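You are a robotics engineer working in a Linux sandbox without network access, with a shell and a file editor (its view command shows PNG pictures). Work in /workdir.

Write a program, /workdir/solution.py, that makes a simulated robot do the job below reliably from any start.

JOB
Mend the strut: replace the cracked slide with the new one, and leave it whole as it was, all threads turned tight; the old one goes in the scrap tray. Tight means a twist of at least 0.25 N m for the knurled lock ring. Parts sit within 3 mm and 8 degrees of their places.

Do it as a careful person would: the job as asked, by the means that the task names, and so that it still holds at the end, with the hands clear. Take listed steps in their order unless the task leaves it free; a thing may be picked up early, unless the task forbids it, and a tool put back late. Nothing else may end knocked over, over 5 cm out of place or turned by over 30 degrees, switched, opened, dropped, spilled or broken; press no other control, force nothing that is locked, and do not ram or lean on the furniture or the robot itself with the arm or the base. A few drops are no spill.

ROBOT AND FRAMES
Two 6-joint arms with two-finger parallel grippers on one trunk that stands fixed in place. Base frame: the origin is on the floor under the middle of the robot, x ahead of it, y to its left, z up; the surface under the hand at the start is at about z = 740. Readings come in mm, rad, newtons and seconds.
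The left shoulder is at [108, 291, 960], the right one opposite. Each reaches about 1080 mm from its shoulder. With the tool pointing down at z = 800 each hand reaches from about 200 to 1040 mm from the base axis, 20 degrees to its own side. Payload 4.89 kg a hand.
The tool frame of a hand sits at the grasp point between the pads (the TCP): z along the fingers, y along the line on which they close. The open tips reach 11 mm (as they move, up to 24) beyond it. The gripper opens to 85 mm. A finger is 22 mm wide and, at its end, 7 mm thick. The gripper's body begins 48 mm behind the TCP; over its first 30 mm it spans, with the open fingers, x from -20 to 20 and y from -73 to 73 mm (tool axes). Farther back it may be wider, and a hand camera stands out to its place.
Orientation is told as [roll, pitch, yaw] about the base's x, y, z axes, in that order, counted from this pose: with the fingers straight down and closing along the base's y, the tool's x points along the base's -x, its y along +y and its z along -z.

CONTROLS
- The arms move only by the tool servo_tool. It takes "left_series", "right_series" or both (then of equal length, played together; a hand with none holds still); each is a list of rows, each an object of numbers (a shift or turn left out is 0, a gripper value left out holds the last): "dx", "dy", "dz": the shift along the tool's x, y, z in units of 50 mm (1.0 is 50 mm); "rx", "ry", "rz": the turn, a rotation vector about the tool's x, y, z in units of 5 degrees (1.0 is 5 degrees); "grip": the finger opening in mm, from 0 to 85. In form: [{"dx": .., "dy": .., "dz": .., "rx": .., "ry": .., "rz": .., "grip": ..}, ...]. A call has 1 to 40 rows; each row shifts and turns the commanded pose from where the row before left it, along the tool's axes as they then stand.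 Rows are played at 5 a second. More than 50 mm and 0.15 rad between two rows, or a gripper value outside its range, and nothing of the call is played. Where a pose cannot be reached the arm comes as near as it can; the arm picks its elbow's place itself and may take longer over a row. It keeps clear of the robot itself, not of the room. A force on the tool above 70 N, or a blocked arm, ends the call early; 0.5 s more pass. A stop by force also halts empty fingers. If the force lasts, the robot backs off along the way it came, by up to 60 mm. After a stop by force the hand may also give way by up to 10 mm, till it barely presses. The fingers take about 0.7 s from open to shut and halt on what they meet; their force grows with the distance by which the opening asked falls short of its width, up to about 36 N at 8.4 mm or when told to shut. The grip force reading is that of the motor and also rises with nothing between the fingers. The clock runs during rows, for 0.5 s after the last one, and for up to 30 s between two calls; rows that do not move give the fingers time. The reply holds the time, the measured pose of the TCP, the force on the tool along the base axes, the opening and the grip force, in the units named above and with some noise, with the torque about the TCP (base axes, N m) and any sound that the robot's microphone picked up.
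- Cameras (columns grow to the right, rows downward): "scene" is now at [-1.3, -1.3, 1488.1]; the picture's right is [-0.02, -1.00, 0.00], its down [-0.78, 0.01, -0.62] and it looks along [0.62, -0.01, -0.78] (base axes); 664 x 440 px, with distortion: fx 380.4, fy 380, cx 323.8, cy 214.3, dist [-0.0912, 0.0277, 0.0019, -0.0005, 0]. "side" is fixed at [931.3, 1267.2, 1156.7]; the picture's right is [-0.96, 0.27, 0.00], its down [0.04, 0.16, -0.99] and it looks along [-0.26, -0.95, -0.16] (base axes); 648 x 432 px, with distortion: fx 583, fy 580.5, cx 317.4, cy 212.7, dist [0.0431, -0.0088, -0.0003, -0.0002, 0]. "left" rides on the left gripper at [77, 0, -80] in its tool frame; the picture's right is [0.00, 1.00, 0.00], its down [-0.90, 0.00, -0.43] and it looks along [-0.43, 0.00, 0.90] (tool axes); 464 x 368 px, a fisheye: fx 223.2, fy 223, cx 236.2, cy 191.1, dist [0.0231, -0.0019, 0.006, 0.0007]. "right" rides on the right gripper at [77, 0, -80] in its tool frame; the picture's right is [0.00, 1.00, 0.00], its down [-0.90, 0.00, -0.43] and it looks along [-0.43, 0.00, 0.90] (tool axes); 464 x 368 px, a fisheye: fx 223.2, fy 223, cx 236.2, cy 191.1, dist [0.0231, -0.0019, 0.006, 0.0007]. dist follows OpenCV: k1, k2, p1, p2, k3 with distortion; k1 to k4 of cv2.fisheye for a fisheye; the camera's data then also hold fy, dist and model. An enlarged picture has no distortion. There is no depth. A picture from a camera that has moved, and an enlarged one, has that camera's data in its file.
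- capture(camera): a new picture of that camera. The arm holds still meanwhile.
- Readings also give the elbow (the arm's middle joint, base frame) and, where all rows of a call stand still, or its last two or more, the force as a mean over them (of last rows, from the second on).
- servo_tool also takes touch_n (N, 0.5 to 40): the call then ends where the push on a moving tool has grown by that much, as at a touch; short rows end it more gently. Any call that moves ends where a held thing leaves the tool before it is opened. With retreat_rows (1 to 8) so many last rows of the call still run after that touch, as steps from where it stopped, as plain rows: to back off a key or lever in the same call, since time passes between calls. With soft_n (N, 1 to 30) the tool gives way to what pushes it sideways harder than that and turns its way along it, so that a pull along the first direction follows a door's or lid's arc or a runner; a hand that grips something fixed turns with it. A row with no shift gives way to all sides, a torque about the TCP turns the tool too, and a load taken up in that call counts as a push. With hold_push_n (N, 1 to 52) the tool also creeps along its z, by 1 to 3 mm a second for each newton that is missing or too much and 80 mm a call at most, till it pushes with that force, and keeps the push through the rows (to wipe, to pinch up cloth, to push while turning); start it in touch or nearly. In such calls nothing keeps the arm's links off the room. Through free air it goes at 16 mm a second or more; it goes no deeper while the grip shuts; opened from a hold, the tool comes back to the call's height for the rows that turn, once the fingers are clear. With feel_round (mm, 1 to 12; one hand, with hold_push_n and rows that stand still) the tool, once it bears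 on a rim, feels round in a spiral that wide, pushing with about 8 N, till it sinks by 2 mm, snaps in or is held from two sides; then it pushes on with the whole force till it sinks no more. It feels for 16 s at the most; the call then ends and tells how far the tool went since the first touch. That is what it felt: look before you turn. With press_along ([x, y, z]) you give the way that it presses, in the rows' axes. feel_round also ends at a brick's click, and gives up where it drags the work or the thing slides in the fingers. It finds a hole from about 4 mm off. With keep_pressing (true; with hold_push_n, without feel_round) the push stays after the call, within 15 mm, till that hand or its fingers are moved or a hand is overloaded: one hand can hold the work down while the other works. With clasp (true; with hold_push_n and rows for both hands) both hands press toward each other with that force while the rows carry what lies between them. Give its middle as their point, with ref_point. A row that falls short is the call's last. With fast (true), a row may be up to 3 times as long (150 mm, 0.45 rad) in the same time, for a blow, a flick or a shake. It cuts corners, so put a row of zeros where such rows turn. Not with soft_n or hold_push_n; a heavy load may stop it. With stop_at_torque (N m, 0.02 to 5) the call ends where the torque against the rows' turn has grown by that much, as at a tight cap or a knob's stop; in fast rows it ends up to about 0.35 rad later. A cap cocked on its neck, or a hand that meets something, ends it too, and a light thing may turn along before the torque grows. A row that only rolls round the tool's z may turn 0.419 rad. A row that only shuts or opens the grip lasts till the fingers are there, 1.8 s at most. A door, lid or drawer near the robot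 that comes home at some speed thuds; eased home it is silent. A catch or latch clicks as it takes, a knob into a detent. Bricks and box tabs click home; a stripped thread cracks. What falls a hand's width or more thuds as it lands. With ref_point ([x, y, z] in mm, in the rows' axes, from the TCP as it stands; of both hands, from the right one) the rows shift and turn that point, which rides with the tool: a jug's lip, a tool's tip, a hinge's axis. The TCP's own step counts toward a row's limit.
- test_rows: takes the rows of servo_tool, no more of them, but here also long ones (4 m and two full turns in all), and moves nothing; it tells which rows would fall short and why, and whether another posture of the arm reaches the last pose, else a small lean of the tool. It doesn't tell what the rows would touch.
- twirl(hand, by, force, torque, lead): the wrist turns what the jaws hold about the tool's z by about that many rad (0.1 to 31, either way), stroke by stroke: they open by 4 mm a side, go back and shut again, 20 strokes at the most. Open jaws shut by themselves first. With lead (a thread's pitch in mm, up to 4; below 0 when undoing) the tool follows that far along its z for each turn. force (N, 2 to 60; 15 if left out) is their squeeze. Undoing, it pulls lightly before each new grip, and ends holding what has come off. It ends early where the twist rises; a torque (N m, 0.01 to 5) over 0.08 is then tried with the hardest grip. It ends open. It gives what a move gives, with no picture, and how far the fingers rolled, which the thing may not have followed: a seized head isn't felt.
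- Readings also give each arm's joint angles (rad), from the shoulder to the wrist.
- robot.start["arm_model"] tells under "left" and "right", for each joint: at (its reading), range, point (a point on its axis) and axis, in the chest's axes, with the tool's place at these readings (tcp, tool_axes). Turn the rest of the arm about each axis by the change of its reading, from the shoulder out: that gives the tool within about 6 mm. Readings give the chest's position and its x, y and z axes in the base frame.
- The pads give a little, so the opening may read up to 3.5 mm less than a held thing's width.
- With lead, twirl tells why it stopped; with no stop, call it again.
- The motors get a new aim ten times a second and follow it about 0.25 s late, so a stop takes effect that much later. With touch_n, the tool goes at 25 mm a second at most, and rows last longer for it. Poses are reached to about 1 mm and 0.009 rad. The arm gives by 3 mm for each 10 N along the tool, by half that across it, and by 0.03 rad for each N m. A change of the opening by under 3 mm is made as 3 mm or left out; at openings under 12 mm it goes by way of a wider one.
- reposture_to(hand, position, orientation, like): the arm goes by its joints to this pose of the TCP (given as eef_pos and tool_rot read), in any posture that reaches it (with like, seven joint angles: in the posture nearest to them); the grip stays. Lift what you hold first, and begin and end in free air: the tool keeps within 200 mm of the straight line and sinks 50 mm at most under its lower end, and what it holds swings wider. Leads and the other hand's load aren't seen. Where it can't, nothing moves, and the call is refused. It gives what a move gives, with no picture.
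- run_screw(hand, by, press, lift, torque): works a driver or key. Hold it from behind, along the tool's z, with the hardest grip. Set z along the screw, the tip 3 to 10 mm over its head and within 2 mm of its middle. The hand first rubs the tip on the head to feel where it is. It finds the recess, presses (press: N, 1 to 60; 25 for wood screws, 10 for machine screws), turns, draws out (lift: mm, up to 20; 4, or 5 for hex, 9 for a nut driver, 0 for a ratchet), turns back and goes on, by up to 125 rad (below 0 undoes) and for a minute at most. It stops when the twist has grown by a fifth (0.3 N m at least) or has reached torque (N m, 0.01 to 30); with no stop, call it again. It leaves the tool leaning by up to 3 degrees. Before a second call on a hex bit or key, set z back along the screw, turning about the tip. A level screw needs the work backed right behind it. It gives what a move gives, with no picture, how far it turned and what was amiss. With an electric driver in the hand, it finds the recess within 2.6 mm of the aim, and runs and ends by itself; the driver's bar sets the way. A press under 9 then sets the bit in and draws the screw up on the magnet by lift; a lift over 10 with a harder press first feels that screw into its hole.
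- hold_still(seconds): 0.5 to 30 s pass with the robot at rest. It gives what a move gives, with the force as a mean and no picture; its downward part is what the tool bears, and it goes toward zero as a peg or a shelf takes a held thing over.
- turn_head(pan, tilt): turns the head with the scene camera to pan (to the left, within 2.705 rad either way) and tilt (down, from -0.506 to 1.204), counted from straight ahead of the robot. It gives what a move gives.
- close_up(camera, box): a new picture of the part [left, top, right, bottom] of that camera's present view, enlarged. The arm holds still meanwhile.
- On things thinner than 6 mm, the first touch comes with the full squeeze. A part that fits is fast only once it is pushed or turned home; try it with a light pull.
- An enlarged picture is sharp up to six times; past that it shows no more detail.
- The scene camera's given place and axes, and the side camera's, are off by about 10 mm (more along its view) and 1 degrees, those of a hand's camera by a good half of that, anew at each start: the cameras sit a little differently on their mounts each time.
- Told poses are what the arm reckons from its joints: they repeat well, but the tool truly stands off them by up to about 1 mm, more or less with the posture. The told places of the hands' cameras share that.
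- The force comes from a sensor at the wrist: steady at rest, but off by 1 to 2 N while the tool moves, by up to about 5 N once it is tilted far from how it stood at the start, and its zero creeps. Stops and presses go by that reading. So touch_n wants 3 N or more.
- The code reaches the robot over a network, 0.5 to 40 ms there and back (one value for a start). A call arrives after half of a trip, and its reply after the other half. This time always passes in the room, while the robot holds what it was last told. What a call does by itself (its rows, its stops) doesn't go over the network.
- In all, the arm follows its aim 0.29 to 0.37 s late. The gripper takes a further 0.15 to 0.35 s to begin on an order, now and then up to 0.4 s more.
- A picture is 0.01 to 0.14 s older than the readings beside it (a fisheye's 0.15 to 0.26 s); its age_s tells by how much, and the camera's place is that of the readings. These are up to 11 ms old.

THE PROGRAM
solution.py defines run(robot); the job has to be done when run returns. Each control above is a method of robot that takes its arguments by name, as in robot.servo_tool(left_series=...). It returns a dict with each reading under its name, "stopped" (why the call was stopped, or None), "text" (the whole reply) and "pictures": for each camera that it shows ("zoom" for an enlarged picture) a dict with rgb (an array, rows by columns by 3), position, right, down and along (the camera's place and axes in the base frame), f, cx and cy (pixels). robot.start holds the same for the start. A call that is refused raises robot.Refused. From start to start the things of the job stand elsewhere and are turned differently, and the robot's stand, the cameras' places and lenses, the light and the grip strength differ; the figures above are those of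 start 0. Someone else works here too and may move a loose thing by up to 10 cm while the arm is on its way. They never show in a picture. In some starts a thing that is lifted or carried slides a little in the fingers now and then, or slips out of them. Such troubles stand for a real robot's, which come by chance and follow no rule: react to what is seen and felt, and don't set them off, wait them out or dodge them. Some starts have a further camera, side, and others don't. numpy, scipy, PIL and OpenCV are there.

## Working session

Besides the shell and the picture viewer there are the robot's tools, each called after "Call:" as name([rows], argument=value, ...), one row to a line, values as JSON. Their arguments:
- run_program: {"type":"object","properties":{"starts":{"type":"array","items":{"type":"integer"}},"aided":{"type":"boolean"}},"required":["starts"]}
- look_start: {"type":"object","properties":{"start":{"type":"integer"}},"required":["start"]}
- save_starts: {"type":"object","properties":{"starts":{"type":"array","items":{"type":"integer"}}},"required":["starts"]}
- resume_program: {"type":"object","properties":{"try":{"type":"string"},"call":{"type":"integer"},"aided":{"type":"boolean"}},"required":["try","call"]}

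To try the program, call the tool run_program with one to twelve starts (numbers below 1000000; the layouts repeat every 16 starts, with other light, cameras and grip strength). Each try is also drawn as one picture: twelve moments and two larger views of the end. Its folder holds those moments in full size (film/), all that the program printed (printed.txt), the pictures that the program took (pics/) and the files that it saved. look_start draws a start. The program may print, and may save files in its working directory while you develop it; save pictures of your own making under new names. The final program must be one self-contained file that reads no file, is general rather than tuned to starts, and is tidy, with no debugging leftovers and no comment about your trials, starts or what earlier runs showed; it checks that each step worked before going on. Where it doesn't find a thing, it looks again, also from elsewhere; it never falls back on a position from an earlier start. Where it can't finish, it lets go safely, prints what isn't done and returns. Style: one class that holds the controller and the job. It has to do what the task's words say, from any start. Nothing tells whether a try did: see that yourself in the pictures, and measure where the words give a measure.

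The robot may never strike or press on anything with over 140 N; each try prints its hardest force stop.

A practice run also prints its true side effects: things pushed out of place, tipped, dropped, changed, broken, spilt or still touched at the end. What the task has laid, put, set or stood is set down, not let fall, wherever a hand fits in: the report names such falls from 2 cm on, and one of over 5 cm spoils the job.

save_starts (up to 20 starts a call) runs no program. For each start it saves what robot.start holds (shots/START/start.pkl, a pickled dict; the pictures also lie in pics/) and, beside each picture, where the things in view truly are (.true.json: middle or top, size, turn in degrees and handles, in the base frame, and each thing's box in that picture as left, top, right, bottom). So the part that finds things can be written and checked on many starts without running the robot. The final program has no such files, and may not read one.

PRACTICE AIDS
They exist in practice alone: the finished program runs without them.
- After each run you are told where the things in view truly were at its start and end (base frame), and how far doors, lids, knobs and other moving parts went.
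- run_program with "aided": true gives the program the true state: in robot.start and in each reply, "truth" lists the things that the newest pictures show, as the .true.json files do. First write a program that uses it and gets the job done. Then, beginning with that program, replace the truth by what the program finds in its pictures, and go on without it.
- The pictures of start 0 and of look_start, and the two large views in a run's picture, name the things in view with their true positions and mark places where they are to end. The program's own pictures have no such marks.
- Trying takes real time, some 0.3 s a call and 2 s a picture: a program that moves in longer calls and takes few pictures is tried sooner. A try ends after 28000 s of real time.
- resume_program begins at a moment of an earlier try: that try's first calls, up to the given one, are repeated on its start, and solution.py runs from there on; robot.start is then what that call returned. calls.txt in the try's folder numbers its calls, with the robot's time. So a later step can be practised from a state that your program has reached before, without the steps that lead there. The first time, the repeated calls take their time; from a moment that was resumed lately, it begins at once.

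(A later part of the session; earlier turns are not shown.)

```bash
cd /workdir && cat src/a_geometry* src/b_vision* src/c_models*
```

```text
"""Mend the strut: swap the cracked slide for the new one and put the strut together again.

Lengths are in mm, poses are 4 x 4 matrices. The strut's frame has its origin on the bench under
the post, x along the brace tube and z up; the pin's knob is on its +y side.
"""
from collections import Counter, namedtuple
from functools import lru_cache
from itertools import chain, groupby, islice, product

import cv2
import numpy as np
from numpy.linalg import inv, norm
from scipy.spatial import ConvexHull, cKDTree
from scipy.spatial.transform import Rotation

Shape = namedtuple("Shape", "points tangents faces sharp solids tree")
Solid = namedtuple("Solid", "corners planes centre radius")
Part = namedtuple("Part", "colour middle size spot rests fitting loose")
Grasp = namedtuple("Grasp", "pose width")

UP = np.array([0.0, 0.0, 1.0])
STILL = np.zeros((1, 3))  # a list of shifts that moves nothing


# ---------------------------------------------------------------- geometry

def frame(shift=(0, 0, 0), yaw=0, pitch=0, roll=0):
    pose = np.eye(4)
    pose[:3, :3] = Rotation.from_euler("xyz", [roll, pitch, yaw], degrees=True).as_matrix()
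    pose[:3, 3] = shift
    return pose


def twist(step):
    """The pose of a shift step[:3] with a rotation vector step[3:]."""
    pose = np.eye(4)
    pose[:3, :3] = Rotation.from_rotvec(step[3:]).as_matrix()
    pose[:3, 3] = step[:3]
    return pose


def untwist(pose):
    return np.r_[pose[:3, 3], Rotation.from_matrix(pose[:3, :3]).as_rotvec()]


def apply(pose, points):
    return np.asarray(points, float) @ pose[:3, :3].T + pose[:3, 3]


def yaw_of(pose):
    return np.degrees(np.arctan2(pose[1, 0], pose[0, 0]))


def turned(pose, point, axis, degrees):
    """The pose turned about an axis through a point."""
    return frame(point) @ twist(np.r_[0, 0, 0, np.radians(degrees) * axis]) @ frame(-point) @ pose


def angle_between(a, b):
    return np.degrees(np.arctan2(norm(np.cross(a, b)), a @ b))


def best(matches):
    """The (score, pose) with the highest score."""
    return max(matches, key=lambda match: match[0])


def box(xs, ys, zs):
    return np.array(list(product(xs, ys, zs)), float)


def lathe(profile, axis=2, at=(0, 0, 0), sides=40):
    """Corners of a convex body of revolution; the profile lists (radius, place along the axis)."""
    angles = (np.arange(sides) + 0.5) * 2 * np.pi / sides
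    rings = [np.c_[r * np.cos(angles), r * np.sin(angles), np.full(sides, h)] for r, h in profile]
    return np.roll(np.vstack(rings), axis + 1, axis=1) + at


def rod(radius, low, high, **where):
    return lathe([(radius, low), (radius, high)], **where)


def shape(*bodies, spacing=1.0, most=400):
    """A union of convex bodies, with points sampled along all their edges, at most so many on each."""
    points, tangents, faces, solids = [], [], [], []
    for corners in bodies:
        hull = ConvexHull(corners)
        normals = hull.equations[:, :3]
        for i, (simplex, neighbours) in enumerate(zip(hull.simplices, hull.neighbors)):
            for k, j in enumerate(neighbours):
                if j > i and normals[i] @ normals[j] < 0.9999:
                    a, b = corners[np.delete(simplex, k)]
                    count = min(max(1, round(norm(b - a) / spacing)), most)
                    points.append(a + np.outer((np.arange(count) + 0.5) / count, b - a))
                    tangents += [(b - a) / norm(b - a)] * count
                    faces += [normals[[i, j]]] * count
        centre = corners.mean(0)
        solids.append(Solid(corners, np.unique(hull.equations.round(5), axis=0), centre,
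                            norm(corners - centre, axis=1).max()))
    points, faces = np.vstack(points), np.array(faces)
    sharp = (faces[:, 0] * faces[:, 1]).sum(1) < 0.8
    return Shape(points, np.array(tangents), faces, sharp, solids, cKDTree(points))


def hidden(points, eye, things):
    """Which points the (shape, pose) things hide from the eye."""
    mask = np.zeros(len(points), bool)
    for body, pose in things:
        back = inv(pose)
        start = apply(back, points)
        rays = apply(back, eye) - start
        reach = norm(rays, axis=1)
        rays /= reach[:, None]
        for solid in body.solids:
            near = np.flatnonzero(~mask & (norm(np.cross(solid.centre - start, rays), axis=1) < solid.radius))
            slope = rays[near] @ solid.planes[:, :3].T
            height = start[near] @ solid.planes[:, :3].T + solid.planes[:, 3] + 0.02
            cut = -height / np.where(np.abs(slope) < 1e-9, 1e-9, slope)
            enter = np.where(slope < 0, cut, 0).max(1, initial=0)
            leave = np.minimum(np.where(slope >= 0, cut, np.inf).min(1, initial=np.inf), reach[near])
            mask[near] = leave > enter
    return mask


# ---------------------------------------------------------------- vision

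BINS = 12


def project(lens, points):
    """Pixels of points given in a camera's own frame."""
    x, y, z = np.moveaxis(points, -1, 0)
    if lens.get("model") == "fisheye":
        off = np.hypot(x, y) + 1e-9
        angle = np.arctan2(off, z)
        gain = angle * np.polyval([*lens["dist"][::-1], 1], np.minimum(angle, 1.6) ** 2) / off
        a, b = x * gain, y * gain
    else:
        a, b = x / np.maximum(z, 1), y / np.maximum(z, 1)
        if "dist" in lens:
            k1, k2, p1, p2, k3 = lens["dist"]
            r2 = np.minimum(a * a + b * b, 4)
            gain = np.polyval([k3, k2, k1, 1], r2)
            a, b = (a * gain + 2 * p1 * a * b + p2 * (r2 + 2 * a * a),
                    b * gain + 2 * p2 * a * b + p1 * (r2 + 2 * b * b))
    return np.stack([lens["cx"] + lens["f"] * a, lens["cy"] + lens.get("fy", lens["f"]) * b], -1)


def camera_pose(picture):
    pose = np.eye(4)
    axes = np.c_[picture["right"], picture["down"], picture["along"]]
    pose[:3, :3] = Rotation.from_matrix(axes).as_matrix()
    pose[:3, 3] = picture["position"]
    return pose


def edge_maps(rgb):
    """Edge points to a fraction of a pixel, and per direction the distance to the nearest and its number."""
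    image = cv2.GaussianBlur(np.log(rgb.astype(np.float32) + 60), (0, 0), 1.2)
    gx, gy = (cv2.Sobel(image, cv2.CV_32F, k, 1 - k, scale=1 / 8) for k in (1, 0))
    xx, yy, xy = (gx * gx).mean(2), (gy * gy).mean(2), (gx * gy).mean(2)
    strength = np.sqrt((xx + yy + np.hypot(xx - yy, 2 * xy)) / 2)
    angle = np.arctan2(2 * xy, xx - yy) / 2
    cols, rows = np.meshgrid(*(np.arange(n, dtype=np.float32) for n in strength.shape[::-1]))
    far_before, before, after, far_after = (
        cv2.remap(strength, cols + s * np.cos(angle), rows + s * np.sin(angle), cv2.INTER_LINEAR, borderValue=1e3)
        for s in (-3.5, -1, 1, 3.5))
    floor = np.clip(3.5 * np.percentile(strength, 35), 0.009, 0.02)
    ridge = (strength >= before) & (strength > after) & (strength > 1.4 * np.minimum(far_before, far_after) + floor)
    _, piece, facts, _ = cv2.connectedComponentsWithStats(ridge.astype(np.uint8))
    ridge &= facts[piece, cv2.CC_STAT_AREA] >= 7
    slide = (after - before) / np.maximum(2 * (2 * strength - before - after), 1e-9)
    places = np.dstack([cols + slide * np.cos(angle), rows + slide * np.sin(angle)])
    distances, nearest = [], []
    for k in range(BINS):
        chosen = ridge & (np.abs(np.sin(angle - k * np.pi / BINS)) < 0.3)
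        chosen[0, 0] = True
        distance, label = cv2.distanceTransformWithLabels((~chosen).astype(np.uint8), cv2.DIST_L2, 5,
                                                          labelType=cv2.DIST_LABEL_PIXEL)
        distances.append(distance)
        nearest.append(np.flatnonzero(chosen).astype(np.int32)[label - 1])
    return places.reshape(-1, 2), np.array(distances), np.array(nearest)


def outline(view, body, pose, others, most=500):
    """The visible edge points of a posed shape: their numbers and their normals in the picture."""
    eye = view["pose"][:3, 3]
    facing = np.einsum("nfk,nk->nf", body.faces, apply(inv(pose), eye) - body.points) > 0
    index = np.flatnonzero((facing[:, 0] != facing[:, 1]) | (body.sharp & facing[:, 0]))
    to_camera = inv(view["pose"]) @ pose
    pixels = project(view, apply(to_camera, body.points[index]))
    index = index[((pixels > 3) & (pixels < np.array(view["rgb"].shape[1::-1]) - 4)).all(1)]
    index = index[::len(index) // (2 * most) + 1]
    index = index[~hidden(apply(pose, body.points[index]), eye, [(body, pose), *others, *view["hand"]])]
    ends = [project(view, apply(to_camera, body.points[index] + s * body.tangents[index])) for s in (-0.2, 0.2)]
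    along = ends[1] - ends[0]
    length = norm(along, axis=1)
    keep = length > 0.3 * np.median(length) if len(index) else np.zeros(0, bool)
    return index[keep], (along[keep] / length[keep, None])[:, ::-1] * [1, -1]


def lookup(view, pixels, normals, table):
    bins = np.round(np.arctan2(normals[:, 1], normals[:, 0]) * BINS / np.pi).astype(int) % BINS
    cols, rows = np.moveaxis(np.clip(pixels.round(), 0, np.array(table.shape[:0:-1]) - 1).astype(int), -1, 0)
    return table[bins, rows, cols]


def edge_scores(views, body, pose, others, shifts, slack, colour=None, most=120):
    """For each shift of the pose, the share of its outline that has an edge within about slack mm, by that colour."""
    total, count = np.zeros(len(shifts)), 0
    for view in views:
        index, normals = outline(view, body, pose, others, most)
        back = inv(view["pose"])
        points = apply(back @ pose, body.points[index])
        width = np.maximum(slack * view["f"] / norm(points, axis=1), 1.5)
        pixels = project(view, points + (shifts @ back[:3, :3].T)[:, None])
        hits = np.exp(-0.5 * (lookup(view, pixels, normals, view["edges"][1]) / width) ** 2)
        if colour:
            hits *= 0.3 + 0.7 * lookup(view, pixels, normals, spread_colour(view, colour))
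        total += hits.sum(1)
        count += len(index)
    return total / max(count, 20)


def refine(views, body, pose, others, spread, pivot, slack=2.0, mount_spread=np.zeros(6)):
    """Draws a shape's outline onto the edges in the views.

    spread tells how far the pose may be off along and about the axes of the pivot (mm, rad), mount_spread the
    same for the camera on its mount. Returns the pose and the correction of the mount.
    """
    scale = np.r_[spread, mount_spread]
    state = np.zeros(12)
    lever = inv(pivot) @ pose
    for width in np.geomspace(slack, 0.25, 6):
        posed = [dict(view, pose=view["pose"] @ twist(state[6:])) for view in views]
        outlines = [outline(view, body, pivot @ twist(state[:6]) @ lever, others) for view in posed]
        for _ in range(3):
            matrix, vector = np.eye(12), -state / np.maximum(scale, 1e-9)
            for view, (index, normals) in zip(views, outlines):
                to_camera = inv(view["pose"] @ twist(state[6:])) @ pivot @ twist(state[:6])
                own = apply(lever, body.points[index])
                points = apply(to_camera, own)
                pixels = project(view, points)
                found = view["edges"][0][lookup(view, pixels, normals, view["edges"][2])]
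                per_mm = view["f"] / norm(points, axis=1)
                miss = norm(found - pixels, axis=1) / np.maximum(width * per_mm, 1.2)
                weight = np.exp(-0.25 * miss ** 2) / np.maximum(0.6 * per_mm, 1.5) / np.sqrt(1 + len(index) / 200)
                pull = np.stack([((project(view, points + 0.01 * e) - pixels) * normals).sum(1) / 0.01
                                 for e in np.eye(3)], 1)
                own_pull = pull @ to_camera[:3, :3]
                rows = np.c_[own_pull, np.cross(own, own_pull), -pull, -np.cross(points, pull)]
                rows *= scale * weight[:, None]
                matrix += rows.T @ rows
                vector += rows.T @ (weight * ((found - pixels) * normals).sum(1))
            state += scale * np.linalg.solve(matrix, vector)
    return pivot @ twist(state[:6]) @ lever, twist(state[6:])


def balance(rgb):
    """The gains that give the green bench mat its usual colour in a camera's pictures."""
    pixels = cv2.blur(rgb, (3, 3)).reshape(-1, 3).astype(float)
    light = pixels.sum(1)
    r, g, b = pixels.T / (light + 30)
    green = (g - r > 0.035) & (g - b > 0.005) & (light > 120)
    if green.sum() < 500:
        return np.ones(3)
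    lit = green & (np.abs(light / np.percentile(light[green], 65) - 1) < 0.1)
    return [105, 129, 116] / np.median(pixels[lit], axis=0)


def colours(view):
    """How much each pixel looks like each kind of surface, from 0 to 1."""
    if "colours" in view:
        return view["colours"]
    image = cv2.GaussianBlur((view["rgb"] * view["gain"]).astype(np.float32), (0, 0), 0.7)
    r, g, b = np.moveaxis(image, 2, 0) / (image.sum(2) + 30)
    light = image.sum(2) / 350

    def over(value, level, blur=0.04):
        return np.clip((value - level) / blur + 0.5, 0, 1)

    green = over(g - r, 0.03, 0.03) * over(g - b, -0.005, 0.03)
    plain = (1 - green) * over(0.09, np.maximum(np.abs(r - b), np.abs(r - g)))
    view["colours"] = {
        "mat": green * over(light, 0.25, 0.1),
        "wood": over(r - b, 0.08) * over(r - g, 0.02) * over(0.17, r - g) * over(0.17, g - b),
        "gold": over(g - b, 0.15) * over(r - g, -0.02),
        "blue": over(b - r, 0.11) * over(b - g, 0.07),
        "red": over(r - g, 0.2, 0.08) * over(0.08, g - b),
        "pale": plain * over(light, 0.8, 0.3),
        "grey": plain * over(light, 0.45, 0.2),
        "dark": np.maximum(over(0.27, light, 0.1), plain * over(0.8, light, 0.2)) * over(0.1, np.abs(r - b))}
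    view["colours"]["ground"] = np.maximum(view["colours"]["mat"], view["colours"]["red"])
    return view["colours"]


def spread_colour(view, colour):
    """A table for lookup that tells where a colour is within about a millimetre."""
    size = 2 * max(2, round(view["f"] / 160)) + 1
    near = cv2.dilate(colours(view)[colour], np.ones((size, size), np.uint8))
    return np.broadcast_to(near, (BINS, *near.shape))


def unoccluded(view, things):
    """A mask of the picture without the things, the gripper and a fisheye's black corners."""
    mask = np.ones(view["rgb"].shape[:2], np.uint8)
    for body, pose in [*view["hand"], *things]:
        for solid in body.solids:
            corners = solid.corners if len(solid.corners) > 16 else (solid.corners[:, None] + solid.corners) / 2
            seen = apply(inv(view["pose"]) @ pose, corners.reshape(-1, 3))
            if (seen[:, 2] > 0).any():
                pixels = np.clip(project(view, seen[seen[:, 2] > 0]), -4e3, 4e3).astype(np.int32)
                cv2.fillConvexPoly(mask, cv2.convexHull(pixels), 0)
    if view.get("model") == "fisheye":
        rows, cols = np.indices(mask.shape)
        mask[np.hypot(cols - view["cx"], rows - view["cy"]) > 1.03 * view["f"]] = 0
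    return mask.astype(np.float32)


def colour_at(views, colour, grid, things=()):
    """For each view and place of the grid how much it shows that colour there; NaN where the place is out of sight."""
< truncated lines 322-352 >
...places, axis=1).max() for _, _, places in pattern) / cell) + 1
    grid = plane_grid(centre, reach + pad * cell, cell)
    size = len(grid) - 2 * pad
    maps = [seen_mean(colour_at(views, colour, grid + [0, 0, height], things)) for colour, height, _ in pattern]
    scores, best_yaw = np.zeros((size, size)), np.zeros((size, size))
    for yaw in yaws:
        score = np.ones((size, size))
        for layer, (_, _, places) in zip(maps, pattern):
            offsets = np.round(places @ frame(yaw=yaw)[:2, :2].T / cell).astype(int) + pad
            score *= 0.1 + sum(layer[i:i + size, j:j + size] for i, j in offsets) / len(offsets)
        best_yaw[score > scores] = yaw
        scores = np.maximum(scores, score)
    grid, found = grid[pad:-pad, pad:-pad], []
    for _ in range(keep):
        top = np.unravel_index(scores.argmax(), scores.shape)
        found.append((scores[top] ** (1 / len(pattern)) - 0.1, frame(grid[top], best_yaw[top])))
        scores[norm(grid - grid[top], axis=2) < 35] = 0
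    return found


# ---------------------------------------------------------------- the things

BENCH = 740
FAR_EDGE = -340  # of the bench, in the strut's frame; the arms stay on this side of it
SEATS = {"stand": (0, 0, 0), "old slide": (0, 0, 52), "new slide": (0, 0, 52), "tube": (30, 0, 68),
         "pin": (30, 0, 68), "spacer": (0, 0, 82), "collar": (0, 0, 104), "ring": (0, 0, 118), "cap": (0, 0, 140)}
SLIDE = [rod(16.8, 0, 30), rod(12.5, -0.1, 30.1), *[rod(3.6, y, y + 5.05, axis=1, at=(30, 0, 16)) for y in (-9.65, 4.6)],
         box((16.8, 43.9), (4.7, 9.55), (0.5, 29.3)), box((16.8, 43.9), (-9.55, -4.7), (0.5, 29.3)),
         box((16.8, 44), (-9.4, 9.4), (0.4, 6.5))]
BODIES = {
    "stand": [box((-60, 260), (-50, 50), (0, 11.8)), box((-24.5, 24.5), (-29.6, 29.6), (12, 38)),
              rod(11, 38, 158.5), lathe([(11, 158.5), (9, 162.3)]), rod(14, 46, 52),
              box((180, 238.6), (-19.7, 19.7), (12, 57)), box((231, 238.6), (-19.7, 19.7), (57, 71.8)),
              box((180, 230.8), (12, 19.7), (57, 69)), box((180, 230.8), (-19.7, -12), (57, 69)),
              *[rod(4, 11.8, 12.2, at=(x, y, 0)) for x in (-48, 248) for y in (-38, 38)],
              *[rod(3.8, 38, 38.5, at=(x, y, 0)) for x in (-17, 17) for y in (-22, 22)]],
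    "old slide": SLIDE,
    "new slide": SLIDE,
    "tube": [box((-11.8, 17), (-3.85, 3.85), (-9.9, 9.9)), lathe([(11, 17), (13.8, 21), (13.8, 46), (11, 50)], axis=0),
             rod(11, 50, 200, axis=0), rod(3.5, -4, 4, axis=1)],
    "pin": [lathe([(1.6, -15), (3, -13), (3, 10)], axis=1), rod(8.1, 10, 13.1, axis=1, sides=8),
            rod(5.5, 13.1, 20, axis=1), lathe([(8.1, 20), (8.1, 35.1), (7, 36.2)], axis=1, sides=8)],
    "spacer": [lathe([(14.6, 0), (15.1, 1.5), (15.1, 20.8), (14.6, 22.3)]), rod(12.4, -0.1, 22.4)],
    "collar": [rod(15.5, 0, 14), rod(12.5, -0.1, 14.1), box((-36, -15.5), (-2.9, 2.9), (0.3, 13.7))],
    "ring": [rod(18.4, 0, 16), rod(12.5, -0.1, 16.1)],
    "cap": [rod(15.35, 0, 25), lathe([(15.35, 25), (11, 29.2)]), box((-9.6, 9.6), (-3.9, 3.9), (29.2, 54))],
    "tray": [box((-75, 75), (-60, 60), (0, 4)), *[box((-75, 75), (y, y + 3), (0, 30)) for y in (-60, 57)],
             *[box((x, x + 3), (-60, 60), (0, 30)) for x in (-75, 72)]],
    "leaflet": [np.vstack([box((-210, 210), (0, -193), [0]), box((-210, 210), (-140, -193), [265])])],
}
SHAPES = {name: shape(*bodies, spacing=1 if name not in ("tray", "leaflet") else 3) for name, bodies in BODIES.items()}
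SHAPES["tube"] = shape(*BODIES["tube"], most=30)  # its polished shaft mirrors the mat and must not outweigh the tongue
STACK = ["old slide", "tube", "pin", "spacer", "collar", "ring", "cap"]
MENDED = ["new slide", *STACK[1:]]
WHOLE = shape(*[corners + SEATS[name] for name in ["stand", *STACK] for corners in BODIES[name]])
UPRIGHTS = shape(*BODIES["stand"][1:])


def places(xs, ys):
    return np.array(list(product(xs, ys)), float)


def circle(radius, count=12):
    return rod(radius, 0, 0, sides=count)[:count, :2]


PATTERNS = {
    "stand": [("blue", 34, places((-19, 0, 19), (-23, 23))), ("gold", 126, circle(9, 6)), ("dark", 160, circle(6, 6)),
              ("wood", 12, places((-48, 70, 110, 150, 200, 248), (-40, 40))),
              ("mat", 0, np.vstack([places(range(-40, 260, 50), (-68, 68)), places((-80, 285), (-30, 0, 30))]))],
    "tray": [("red", 28, np.vstack([places((-70, 70), range(-50, 51, 25)), places(range(-50, 51, 25), (-55, 55))])),
             ("red", 5, places((-40, 0, 40), (-25, 25))),
             ("mat", 20, np.vstack([places((-92, 92), (-40, 0, 40)), places((-50, 0, 50), (-77, 77))]))],
    "leaflet": [("pale", 10, places(range(-200, 201, 25), [-5])), ("pale", 130, places((-202, -105, 0, 105, 202), [-66])),
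                ("pale", 255, places(range(-200, 201, 25), [-129])), ("mat", 0, places(range(-200, 201, 25), [14])),
                ("mat", 0, places((-228, 228), (-5, -25)))],
}


# ---------------------------------------------------------------- the arm

DOWN = np.diag([-1.0, 1.0, -1.0, 1.0])


def grasps(point, width, depths, yaws=(0,), pitches=(0,), axis=UP, turns=(0,)):
    """Grasps in a part's frame that pinch the point, so deep between the fingers, also turned about the part's axis."""
    return [Grasp(turned(frame(point, yaw, pitch) @ DOWN @ frame((0, 0, -depth)), np.zeros(3), np.array(axis), turn), width)
            for pitch in pitches for depth in depths for yaw in yaws for turn in turns]


def around(step):
    return sorted(range(-180, 180, step), key=abs)


def both_ways(*yaws):
    return list(dict.fromkeys((sign * yaw + half) % 360 for yaw in yaws for sign in (1, -1) for half in (0, 180)))


def pinches(point, width, yaws=around(18)):
    """Grasps from all sides, for a part that lies the wrong way."""
    return [grasp for depth in (20, 13) for grasp in grasps(point, width, [depth], yaws, around(12))]


def slide_part(colour):
    return Part(colour, (13, 0, 15), 90, (150, 150), [(0, 0), (9.5, 90), (9.5, -90)],
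                grasps((34, 0, 19), 19.2, [12], pitches=(25, 18, 32)),
                pinches((0, 0, 15), 33.6, both_ways(0, 13, 26)) + pinches((13.5, 0, 15), 61, both_ways(90, 78, 66)))


PARTS = {
    "old slide": slide_part("grey"),
    "new slide": slide_part("dark"),
    "tube": Part("pale", (94, 0, 0), 250, (124, 92), [(1, 0)],
                 grasps((62, 0, 0), 22, (15.5, 17.5, 19), pitches=(15, 21, 8), axis=(1, 0, 0), turns=(13, -13)),
                 [grasp for x in (90, 120, 62, 150)
                  for grasp in grasps((x, 0, 0), 22, (15.5, 19), (0, 180), (0, 15, -15), (1, 0, 0), range(-100, 101, 10))]),
    "pin": Part("gold", (0, 14, 0), 80, (-30, 104), [(0, 0), (0, -90)],
                grasps((0, 28, 0), 15.2, [21.5], [-90], (-15, -8, -22)),
                pinches((0, 26, 0), 15.2, (90, -90))),
    "spacer": Part("pale", (0, 0, 11), 70, (-92, 100), [(0, 0), (0, 90)],
                   grasps((0, 0, 16), 29.6, [18.5], around(30)), pinches((0, 0, 11), 29.6)),
    "collar": Part("pale", (-10, 0, 7), 85, (110, 152), [(0, 0), (-20, 90), (-20, -90)],
                   grasps((0, 0, 7), 30.5, [18.5], (0, 180, 30, -30, 150, -150)),
                   pinches((0, 0, 7), 30.5, both_ways(0, 18, 36)) + pinches((-10, 0, 7), 51.5, both_ways(90, 78))),
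    "ring": Part("gold", (0, 0, 8), 70, (40, 152), [(0, 0), (0, 90)],
                 grasps((0, 0, 8), 38, [16.5], around(30)), pinches((0, 0, 10), 38)),
    "cap": Part("dark", (0, 0, 24), 90, (-62, 160), [(0, 0), (0, 90), *[(pitch, 90) for pitch in (30, -30, 60, -60, 90)]],
                grasps((0, 0, 13), 30.5, [13], around(30)), pinches((0, 0, 15), 30.5)),
}
ROUND = ("spacer", "ring")
SYMMETRY = {"spacer": 5, "ring": 5, "cap": 180}  # turns about their axis that don't show
LENGTHWISE = {"tube": 0, "pin": 1}  # the axis of the parts that lie on their side
SAG = frame(roll=-3.5)  # of the pin in its holes
SKEW = 20       # of the tube to the fork while the tongue's corner finds the slot
POST_TOP = 162
PITCH = 1.5     # of the ring's thread
THREAD = 4      # how far above its seat the ring is free of the thread
UNFAST = {"ring": THREAD, "cap": 3}  # the parts that have to be made fast, and how high they stand before that
TIGHT = 0.36    # N m, with a margin over what the job asks
GAPE = 14       # how much wider than a part the fingers open
LEAN = 38       # how far the hand may lean when it sets a part down
HOVER = 60      # how high above a grasp the hand stops to look
BEARINGS = (180, 155, 130, 105)  # from the post, for carrying parts up and down beside it
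CELL = 2.5      # of the map of the bench
MAP = 560       # how far it reaches from the post
SURE = 0.5      # the share of a part's outline that leaves no doubt
FOUND = 0.3     # the share of a part's outline that has to show


def resting(name, rest):
    """A part's pose when it lies on the plane z = 0 with that (pitch, roll) and has its middle over the origin."""
    pose = frame(pitch=rest[0], roll=rest[1])
    pose[:3, 3] = -apply(pose, PARTS[name].middle)
    pose[2, 3] -= lowest(SHAPES[name], pose)
    return pose


def close_range(name):
    """The middle and the size of the piece of a part that a close picture should show."""
    return ((18, 0, 0), 90) if name == "tube" else (PARTS[name].middle, PARTS[name].size + 10)


def entry(fork, depth, aside=0, skew=0):
    """The tube's pose with the lower half of its tongue so deep in the fork, and its far end above the cradle."""
    return fork @ frame((43.9 - depth, aside, 28), skew, -4) @ frame((11.8, 0, 0))


def finger_reach(width):
    """How far the tips stand out beyond the TCP."""
    return 24.5 - 0.0024 * (width - 10) ** 2


@lru_cache
def gripper(width):
    tip, half = finger_reach(width), width / 2
    side = [box((-11, 11), (half, half + 7.5), (tip - 37.5, tip)),
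            np.vstack([box((-8, 8), (half + 7, half + 11), [tip - 14]), box((-13, 13), (half + 7, half + 22), [tip - 38])]),
            np.vstack([box((-18, 18), (half + 1, half + 28), [tip - 40]), box((-20, 20), (5, 60 + half / 3), [-65])])]
    body = np.vstack([box((-20, 20), (-42, 42), [-48]), box((-38, 38), (-42, 42), (-95, -130))])
    housing = box((-57, -30), (-16, 16), (-84, -122))
    return shape(*side, *[corners * [1, -1, 1] for corners in side], body, housing, spacing=5)


def placing(name, goal, hold, width):
    """The hand's pose for setting a part down at the goal: leaning no further than it may, and off the ground."""
    tool = goal @ inv(hold)
    if name == "tube":
        slant = np.arctan2(tool[:3, 2] @ np.cross(goal[:3, 0], UP), -tool[2, 2])
        tool = turned(tool, goal[:3, 3], goal[:3, 0], np.degrees(slant))
    lean, _ = lean_and_spin(tool)
    if np.degrees(norm(lean)) > LEAN:
        tool = turned(tool, apply(goal, PARTS[name].middle), lean / norm(lean), LEAN - np.degrees(norm(lean)))
    ground, part, hand = (lowest(*thing) for thing in
                          ((SHAPES[name], goal), (SHAPES[name], tool @ hold), (gripper(round(width)), tool)))
    return frame((ground - min(part, hand - 0.8)) * UP) @ tool


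def lowest(body, pose):
    return min(apply(pose, solid.corners)[:, 2].min() for solid in body.solids)


def within(body, pose, points, margin=0):
    """Which points lie over the base plate of a posed shape."""
    plate = body.solids[0].corners
    return np.all(np.abs(apply(inv(pose), points) - plate.mean(0))[..., :2] < np.ptp(plate, axis=0)[:2] / 2 + margin, axis=-1)


def posture(tool, axis, side):
    """The last joint's angle and balls (x, y, z, radius) round the arm's links, or None if the pose is out of reach."""
    tip, along = tool[:3, 3], tool[:3, 2]
    wrist = tip - 242 * along
    x, y = (wrist - axis)[:2]
    if np.hypot(x, y) < 230 or min(norm(tip[:2]), norm(wrist[:2])) < 300:
        return None
    swing = np.arctan2(y, x) + side * np.arcsin(134 / np.hypot(x, y))
    ahead, left = np.array([np.cos(swing), np.sin(swing), 0]), np.array([-np.sin(swing), np.cos(swing), 0])
    link = np.cross(along, left)
    if norm(link) < 0.3:
        return None
    link /= norm(link)
    bend = wrist - 100 * link
    forearm_end = bend + side * 127 * left
    out, up = (forearm_end - axis) @ ahead, forearm_end[2] - axis[2]
    span = np.hypot(out, up)
    if not 200 < span < 811 or out < 60:
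        return None
    rise = np.arctan2(up, out) + np.arccos((425 ** 2 + span ** 2 - 392 ** 2) / (2 * 425 * span))
    elbow = axis + 425 * (np.cos(rise) * ahead + [0, 0, np.sin(rise)]) - side * 7 * left
    forearm = (forearm_end - elbow) / 392
    links = [(elbow, forearm_end, 16, 44), (forearm_end - 70 * forearm, forearm_end + 9 * forearm, 4, 64),
             (forearm_end, bend, 6, 46), (bend - 20 * link, wrist, 6, 46), (wrist - 20 * along, tip - 140 * along, 6, 46),
             (*apply(tool, [(83, 0, -96), (55, 0, -108)]), 2, 26)]
    balls = np.vstack([np.linspace([*start, radius], [*end, radius], count) for start, end, count, radius in links])
    return np.arctan2(link @ tool[:3, 1], -link @ tool[:3, 0]), balls


def gap(points, body, pose):
    """At least so far are the points from a posed shape; it counts up to 40 mm."""
    points, least = apply(inv(pose), points), 40.0
    for solid in body.solids:
        near = points[norm(points - solid.centre, axis=1) < solid.radius + least]
        if len(near):
            least = min(least, (near @ solid.planes[:, :3].T + solid.planes[:, 3]).max(1).min())
    return least


def ball_gap(balls, body, pose):
    """The distance between balls (x, y, z, radius) and the edges and faces of a posed shape."""
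    centres = apply(inv(pose), balls[:, :3])
    distance = body.tree.query(centres, distance_upper_bound=100)[0]
    for solid in body.solids:
        if norm(centres - solid.centre, axis=1).min() < solid.radius + 100:
            normals, offsets = solid.planes[:, :3], solid.planes[:, 3]
            heights = centres @ normals.T + offsets
            feet = centres - heights.max(1, keepdims=True) * normals[heights.argmax(1)]
            over_face = (feet @ normals.T + offsets).max(1) < 0.01
            distance = np.minimum(distance, np.where(over_face, heights.max(1), np.inf))
    return (distance - balls[:, 3]).min()


def dots(body, pose, most=400):
    """Points along a posed shape's edges."""
    return apply(pose, body.points[::len(body.points) // most + 1])


def servo_row(before, after, grip):
    step = untwist(inv(before) @ after)
    row = dict(zip(("dx", "dy", "dz", "rx", "ry", "rz"), np.r_[step[:3] / 50, np.degrees(step[3:]) / 5].round(6).tolist()))
    return row if grip is None else dict(row, grip=float(grip))


def lean_and_spin(tool):
    """A tool's orientation as a turn about the vertical, followed by a lean away from straight down."""
    axis = np.cross([0, 0, -1], tool[:3, 2])
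    lean = axis / max(norm(axis), 1e-9) * np.arccos(np.clip(-tool[2, 2], -1, 1))
    upright = twist(np.r_[0, 0, 0, -lean]) @ tool @ DOWN
    return lean, np.arctan2(upright[1, 0], upright[0, 0])
```

```bash
cd /workdir && sed -n 195,232p src/b_vision*; cat src/d_motion* src/e_survey*
```

```text
    return mask.astype(np.float32)


def colour_at(views, colour, grid, things=()):
    """For each view and place of the grid how much it shows that colour there; NaN where the place is out of sight."""
    layers = []
    for view in views:
        seen = apply(inv(view["pose"]), grid)
        pixels = np.where(seen[..., 2:] > 20, project(view, seen), -9).astype(np.float32)
        value, valid = (cv2.remap(image, pixels, None, cv2.INTER_LINEAR)
                        for image in (colours(view)[colour], unoccluded(view, things)))
        layers.append(np.where(valid > 0.99, value, np.nan))
    return np.array(layers)


def seen_mean(values):
    return np.nansum(values, 0) / np.maximum(np.isfinite(values).sum(0), 1)


def patches(mask):
    """The rims of the patches in a map, without thin lines. Small outlines count as filled: polished parts show little else."""
    for rim in cv2.findContours(mask, cv2.RETR_LIST, cv2.CHAIN_APPROX_SIMPLE)[0]:
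        if cv2.minEnclosingCircle(rim)[1] < 14:
            cv2.fillConvexPoly(mask, cv2.convexHull(rim), 1)
    mask = cv2.morphologyEx(cv2.morphologyEx(mask, cv2.MORPH_OPEN, np.ones((3, 3))), cv2.MORPH_CLOSE, np.ones((7, 7)))
    return cv2.findContours(mask, cv2.RETR_EXTERNAL, cv2.CHAIN_APPROX_NONE)[0]


def plane_grid(centre, reach, cell):
    steps = np.arange(-(reach // cell), reach // cell + 1) * cell
    return np.stack(np.meshgrid(steps, steps, [0], indexing="ij"), -1)[:, :, 0] + np.asarray(centre, float)


def sweep(views, pattern, centre, reach, yaws, cell=5, keep=1, things=()):
    """The likeliest (score, pose) of a pattern on the bench. It lists (colour, height, places) that belong to a thing."""
    pad = int(max(norm(places, axis=1).max() for _, _, places in pattern) / cell) + 1
    grid = plane_grid(centre, reach + pad * cell, cell)
    size = len(grid) - 2 * pad


class Mender:
    """Drives one arm through the job."""

    def __init__(self, robot):
        self.robot = robot
        self.reading = robot.start
        self.hand = "left"
        self.aim = self.tool()
        self.settled = 1
        self.mount = np.eye(4)
        self.lens = None
        self.gain = None
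        self.strut = None
        self.poses = {}
        self.held = None
        self.hold = np.eye(4)
        self.held_width = 0
        self.fast = set()
        self.threaded = True
        self.doubted = set()
        self.blocked = []
        self.force_zero = np.zeros(3)
        self.room = None
        self.bench = None

    # ------------------------------------------------------------ readings

    def read(self, name):
        return np.array(self.reading[f"{self.hand}_{name}"], float)

    def tool(self):
        pose = frame(self.read("eef_pos"), *np.degrees(self.read("tool_rot"))[::-1])
        return pose @ DOWN

    def width(self):
        return float(self.read("gripper_width"))

    def use(self, hand):
        self.hand, self.settled = hand, 1
        self.aim = self.tool()

    # ------------------------------------------------------------ planning

    def side(self):
        return 1 if self.hand == "left" else -1

    def shoulder(self):
        return np.array(self.reading["chest position"]) + [60, self.side() * 420, 0]

    def posture(self, tool):
        return posture(tool, self.shoulder(), self.side())

    def things(self, *left_out):
        return [(SHAPES[name], pose) for name, pose in self.poses.items() if name not in (self.held, *left_out)]

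    def clear(self, tool, width, margin, left_out=(), load=None, edge=FAR_EDGE):
        """Whether the arm reaches the pose, with the hand and its load (shape, pose in the hand) clear of all else."""
        arm = self.posture(tool)
        if arm is None or abs(arm[0]) > 2.98 or (arm[1][:, 2] - arm[1][:, 3]).min() < BENCH + 6:
            return False
        hand = gripper(round(width))
        points = np.vstack([dots(hand, tool), *([dots(load[0], tool @ load[1], 200)] if load else [])])
        if points[:, 2].min() < self.strut[2, 3] + min(margin, 10):
            return False
        if (apply(inv(self.strut), arm[1][:, :3])[:, 1] - arm[1][:, 3]).min() < edge:
            return False
        for body, pose in self.things(*left_out):
            wide = 6 if body is SHAPES["leaflet"] else 0
            if (ball_gap(arm[1], body, pose) < margin + wide or gap(points, body, pose) < margin + wide
                    or gap(dots(body, pose), hand, tool) < margin):
                return False
        return True

    def way(self, start, goal, step=35, turn=0.12):
        """Poses along a straight way; the hand turns the way round that its last joint allows."""
        ends = []
        for tool in (start, goal):
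            lean, spin = lean_and_spin(tool)
            arm = self.posture(tool)
            swing = np.arctan2(*(tool[:3, 3] - self.shoulder())[1::-1])
            near = swing - (arm[0] if arm else 0)
            ends.append(np.r_[tool[:3, 3], lean, near + (spin - near + np.pi) % (2 * np.pi) - np.pi])
        change = ends[1] - ends[0]
        count = int(max(norm(change[:3]) / step, norm(change[3:]) / turn)) + 1
        return [twist(p[:6]) @ frame(yaw=np.degrees(p[6])) @ DOWN for p in np.linspace(*ends, count + 1)[1:]]

    def route(self, goal):
        """Up, across and down again, as low as the things on the way allow; None if there is no such way."""
        load = (SHAPES[self.held], self.hold) if self.held else None

        def free(start, end, margin):
            return all(self.clear(pose, self.width(), margin(pose[:3, 3]), load=load, edge=-np.inf)
                       for pose in self.way(start, end, 20))

        def across(place):
            return min(20 if load else 12, 0.3 * norm(place - self.aim[:3, 3]) - 3, 0.3 * norm(place - goal[:3, 3]) + 1)

        if not self.clear(goal, self.width(), 1, load=load):
            return None
        step, extras = goal[2, 3] - self.aim[2, 3], (0, 30, 60, 100, 150, 210, 280)
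        level = [(max(step, 0) + extra, max(-step, 0) + extra) for extra in extras]
        for rises in level + sorted(product(extras, extras), key=sum):
            first, second = (frame(rise * UP) @ pose for rise, pose in zip(rises, (self.aim, goal)))
            legs = [(self.aim, first, lambda _: -3), (first, second, across), (second, goal, lambda _: 1)]
            legs = [leg for leg in legs if norm(untwist(inv(leg[0]) @ leg[1])) > 1e-3]
            if all(free(*leg) for leg in legs):
                return [pose for start, end, _ in legs for pose in self.way(start, end)]
        return None

    # ------------------------------------------------------------ moving

    def play(self, poses, grip=None, rest=2, **options):
        """Leads the hand through the poses. Returns why it was stopped, or None."""
        poses = [*poses, *[poses[-1] if poses else self.aim] * rest]
        for first in range(0, len(poses), 40):
            batch = poses[first:first + 40]
            rows = [servo_row(before, pose, grip) for before, pose in zip([self.aim, *batch], batch)]
            self.reading = self.robot.servo_tool(**{self.hand + "_series": rows}, **options)
            self.aim = batch[-1]
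            stopped = self.follow_aim("hold_push_n" in options)
            if "snap" in self.reading["text"]:
                self.fast.add("cap")
            if self.held and "left the tool" in str(stopped):
                raise RuntimeError(f"the {self.held} has left the fingers")
            if stopped:
                return stopped
        return None

    def follow_aim(self, crept):
        """Keeps track of the commanded pose, which the rows count from."""
        tool = self.tool()
        force = tool[:3, :3].T @ self.force()
        loaded = norm(force) > 6
        if loaded:
            tool = tool @ frame(-force * [0.15, 0.15, 0.3])
        error = untwist(inv(self.aim) @ tool)
        stopped = self.reading["stopped"]
        if not stopped and not crept and (norm(error[:3]) > 5 or norm(error[3:]) > 0.06):
            stopped = "fell short"
        if stopped or crept:
            self.aim, self.settled = tool, 1
        elif not loaded:
            self.settled = min(self.settled + 1, 5)
            self.aim = self.aim @ twist(error / self.settled)
        return stopped

    def go(self, goal, step=35, turn=0.12, **options):
        return self.play(self.way(self.aim, goal, step, turn), **options)

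    def spin(self, goal, step, **options):
        """Turns the hand about its own axis in steps of that many rad, and then settles at the goal."""
        way = self.way(self.aim, goal, turn=step)
        angles = np.cumsum([untwist(inv(a) @ b)[5] for a, b in zip([self.aim, *way], way)])
        return self.play([*[self.aim @ frame(yaw=np.degrees(angle)) for angle in angles], goal], rest=1, **options)

    def shift(self, by, step=35, **options):
        return self.go(frame(by) @ self.aim, step, **options)

    def grip(self, width):
        return self.play([], grip=width, rest=1)

    def travel(self, goal):
        poses = self.route(goal)
        stopped = "there is no free way" if poses is None else self.play(poses)
        if stopped:
            raise RuntimeError(stopped)

    def force(self):
        return self.read("ft_force") - self.force_zero

    def ease(self, goal, force, step):
        """Goes straight to the goal until the hand meets that force. Returns by how much it is short of the goal."""
        way = goal[:3, 3] - self.aim[:3, 3]
        if self.go(goal, step, touch_n=force, rest=1):
            self.play([])
            self.check_grip()
        return (goal - self.tool())[:3, 3] @ way / max(norm(way), 1e-6)

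    def eased_off(self, goal, way):
        """The goal, shifted across the way by as much as the hand is being pushed aside."""
        force, way = self.force(), way / norm(way)
        return frame(np.clip(0.15 * (force - way * (force @ way)), -1.5, 1.5)) @ goal

    def feed(self, by, forces, step, slack):
        """Shifts the hand with these forces in turn, yielding sideways. Returns whether it got within slack of the end."""
        goal = frame(by) @ self.aim
        for force in forces:
            if self.ease(goal, force, step) < slack:
                return True
            goal = self.eased_off(goal, by)
        return False

    def check_grip(self):
        if self.held and self.width() < self.held_width - 5:
            raise RuntimeError(f"the {self.held} has left the fingers")

    # ------------------------------------------------------------ looking

    def view(self, picture):
        pose = camera_pose(picture) @ self.mount
        hand = [(gripper(round(self.width())), self.tool())]
        if self.gain is None:
            self.gain = balance(picture["rgb"])
        return dict(picture, pose=pose, hand=hand, gain=self.gain, edges=edge_maps(picture["rgb"]))

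    def glance(self):
        picture = self.robot.capture(camera=self.hand)["pictures"][self.hand]
        self.lens = dict(picture, pose=inv(self.tool()) @ camera_pose(picture))
        return self.view(picture)

    def eye(self, tool):
        return tool @ self.lens["pose"] @ self.mount

    def zoom(self, point, size):
        """An enlarged picture of about size mm round a point."""
        seen = apply(inv(self.eye(self.tool())), point)
        half = np.clip(self.lens["f"] * np.arctan2(size / 2, norm(seen)), 32, 150)
        limit = np.array(self.lens["rgb"].shape[1::-1])
        middle = np.clip(project(self.lens, seen), half, limit - half)
        corners = np.r_[middle - half, middle + half].astype(int).tolist()
        return self.view(self.robot.close_up(camera=self.hand, box=corners)["pictures"]["zoom"])

    def viewpoint(self, point, distance, yaw, pitch=0, roll=0):
        """The tool's pose that has the point before its camera, in the clear part of the picture."""
        tool = frame(yaw=yaw, pitch=pitch, roll=roll) @ DOWN
        tool[:3, 3] = point - apply(self.eye(tool), distance * np.array([0, -0.2, 0.98]))
        return tool

    def look_at(self, point, distance, yaw, size=None, pitch=0):
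        """A picture of the point from above, leaning toward the robot if it has to; None if the arm can't get there."""
        tool = self.viewpoint(point, distance, yaw, pitch)
        x, y = (point - self.shoulder())[:2]
        for lean in (0, 12, 24, 36):
            poses = self.route(turned(tool, point, np.array([y, -x, 0]) / np.hypot(x, y), lean))
            if poses is not None and not self.play(poses):
                return self.zoom(point, size) if size else self.glance()
        return None

    # ------------------------------------------------------------ getting to know the bench

    def at(self, *point):
        return apply(self.strut, point)

    def heading(self):
        return yaw_of(self.strut)

    def park_arm(self, hand):
        """Draws an arm back and aside, as far as it stays on the robot's side of the bench."""
        self.use(hand)
        for y in range(275 if self.strut is None else 450, 150, -25):
            place = (345, self.side() * y, 1250)
            if self.strut is None or apply(inv(self.strut), place)[1] > FAR_EDGE + 150:
                break
        self.go(frame(place) @ DOWN, grip=85)

    def find_strut(self):
        """Finds the strut and the leaflet with the head's camera, and chooses the arm."""
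        picture = self.robot.start["pictures"]["scene"]
        for pan, tilt in ((0, 0.85), (0.45, 0.8), (-0.45, 0.8), (0, 0.6), (None, None)):
            views = [dict(picture, pose=camera_pose(picture), hand=[], gain=balance(picture["rgb"]))]
            score, pose = sweep(views, PATTERNS["stand"], (700, 0, BENCH), 700, range(0, 360, 5))[0]
            if score > 0.55:
                break
            if pan is None:
                raise RuntimeError("the strut is not in sight")
            self.park_arm("left")
            self.park_arm("right")
            self.robot.turn_head(pan=pan, tilt=tilt)
            picture = self.robot.capture(camera="scene")["pictures"]["scene"]
        self.strut = self.poses["stand"] = pose
        self.poses["leaflet"] = sweep(views, PATTERNS["leaflet"], pose[:3, 3], 500, range(0, 360, 4))[0][1]
        idle, busy = ("right", "left") if pose[1, 3] > 0 else ("left", "right")
        self.park_arm(idle)
        self.use(busy)
        self.glance()
        self.gain = None

    def fit_strut(self, views, slack):
        """Refines the strut's pose together with the camera's place on its mount."""
        self.strut, mount = refine(views, WHOLE, self.strut, [], [10, 10, 0.7, 0.001, 0.001, 0.05], self.strut, slack,
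                                   np.array([6, 6, 6, 0.012, 0.012, 0.012]))
        self.remount(views, mount)
        self.poses.update({name: self.seat(name) for name in ["stand", *STACK]})
        self.poses["pin"] = self.seat("pin") @ SAG

    def remount(self, views, correction):
        self.mount = self.mount @ correction
        for view in views:
            view["pose"] = view["pose"] @ correction

    def seat(self, name):
        return self.strut @ frame(SEATS[name])

    def survey(self):
        """Measures the strut, calibrates the hand's camera on it, and maps the bench. Returns the wide pictures."""
        views = [self.look_at(self.at(90, 0, 50), 400, self.heading() + turn) for turn in (90, 0, -90, 180)]
        views = [view for view in views if view]
        if len(views) < 2:
            raise RuntimeError("the arm can't get over the strut")
        rows, seen = [], []
        for view in views:
            _, pose = sweep([view], PATTERNS["stand"], self.at(0, 0, 0), 70, self.heading() + np.arange(-24, 25, 2), cell=2)[0]
            pose, _ = refine([view], WHOLE, pose, [], [5, 5, 5, 0.01, 0.01, 0.05], pose, 4)
            rows.append(np.c_[np.eye(2), -view["pose"][:2, :2]])
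            seen.append(pose)
        solution = np.linalg.lstsq(np.vstack(rows), np.concatenate([pose[:2, 3] for pose in seen]), rcond=None)[0]
        self.strut = frame((*solution[:2], BENCH), yaw_of(np.mean(seen, axis=0)))
        self.remount(views, frame((*solution[2:], 0)))
        self.fit_strut(views, 5)
        wide = [self.look_at(self.at(u, 40, 0), 450, self.heading() + turn) for u, turn in ((380, 0), (-200, -90))]
        wide = views + [view for view in wide if view]
        self.find_furniture("leaflet", wide)
        self.find_furniture("tray", wide)
        near = [self.look_at(self.at(*point), distance, self.heading() + turn, size, pitch)
                for point, distance, turn, size, pitch in (((200, 0, 50), 220, -90, 170, 0), ((10, 0, 90), 230, -90, 200, -20),
                                                           ((10, 0, 90), 230, 0, 200, -5), ((20, 0, 90), 240, 90, 200, 15))]
        near = [view for view in near if view]
        before = self.mount
        self.fit_strut(views + near, 2)
        for view in wide[len(views):]:
            view["pose"] = view["pose"] @ inv(before) @ self.mount
        if edge_scores(near, WHOLE, self.strut, [], STILL, 0.5)[0] < 0.25:
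            raise RuntimeError("the strut does not look as expected")
        self.map_mat(wide)
        return wide

    def find_furniture(self, name, views):
        score, pose = sweep(views, PATTERNS[name], self.at(0, -50, 0), 450, range(0, 360, 3), cell=4)[0]
        if score > 0.5:
            self.poses[name], _ = refine(views, SHAPES[name], pose, self.things(name), [5, 5, 0, 0, 0, 0.05], pose, 4)
        return score > 0.5

    def map_mat(self, views):
        """Maps the bench's top, and for each place on it how far the bare mat reaches from there."""
        grid = apply(self.strut, plane_grid((0, 0, 0), MAP, CELL))
        bare = np.nan_to_num(colour_at(views, "mat", grid)).max(0) > 0.6
        bare = np.pad(bare[1:-1, 1:-1], 1).astype(np.uint8)
        self.room = CELL * cv2.distanceTransform(bare, cv2.DIST_L2, 5)
        rim = max(cv2.findContours(bare, cv2.RETR_EXTERNAL, cv2.CHAIN_APPROX_SIMPLE)[0], key=cv2.contourArea)
        self.bench = cv2.erode(cv2.fillConvexPoly(np.zeros_like(bare), cv2.convexHull(rim), 1), np.ones((9, 9)))
```

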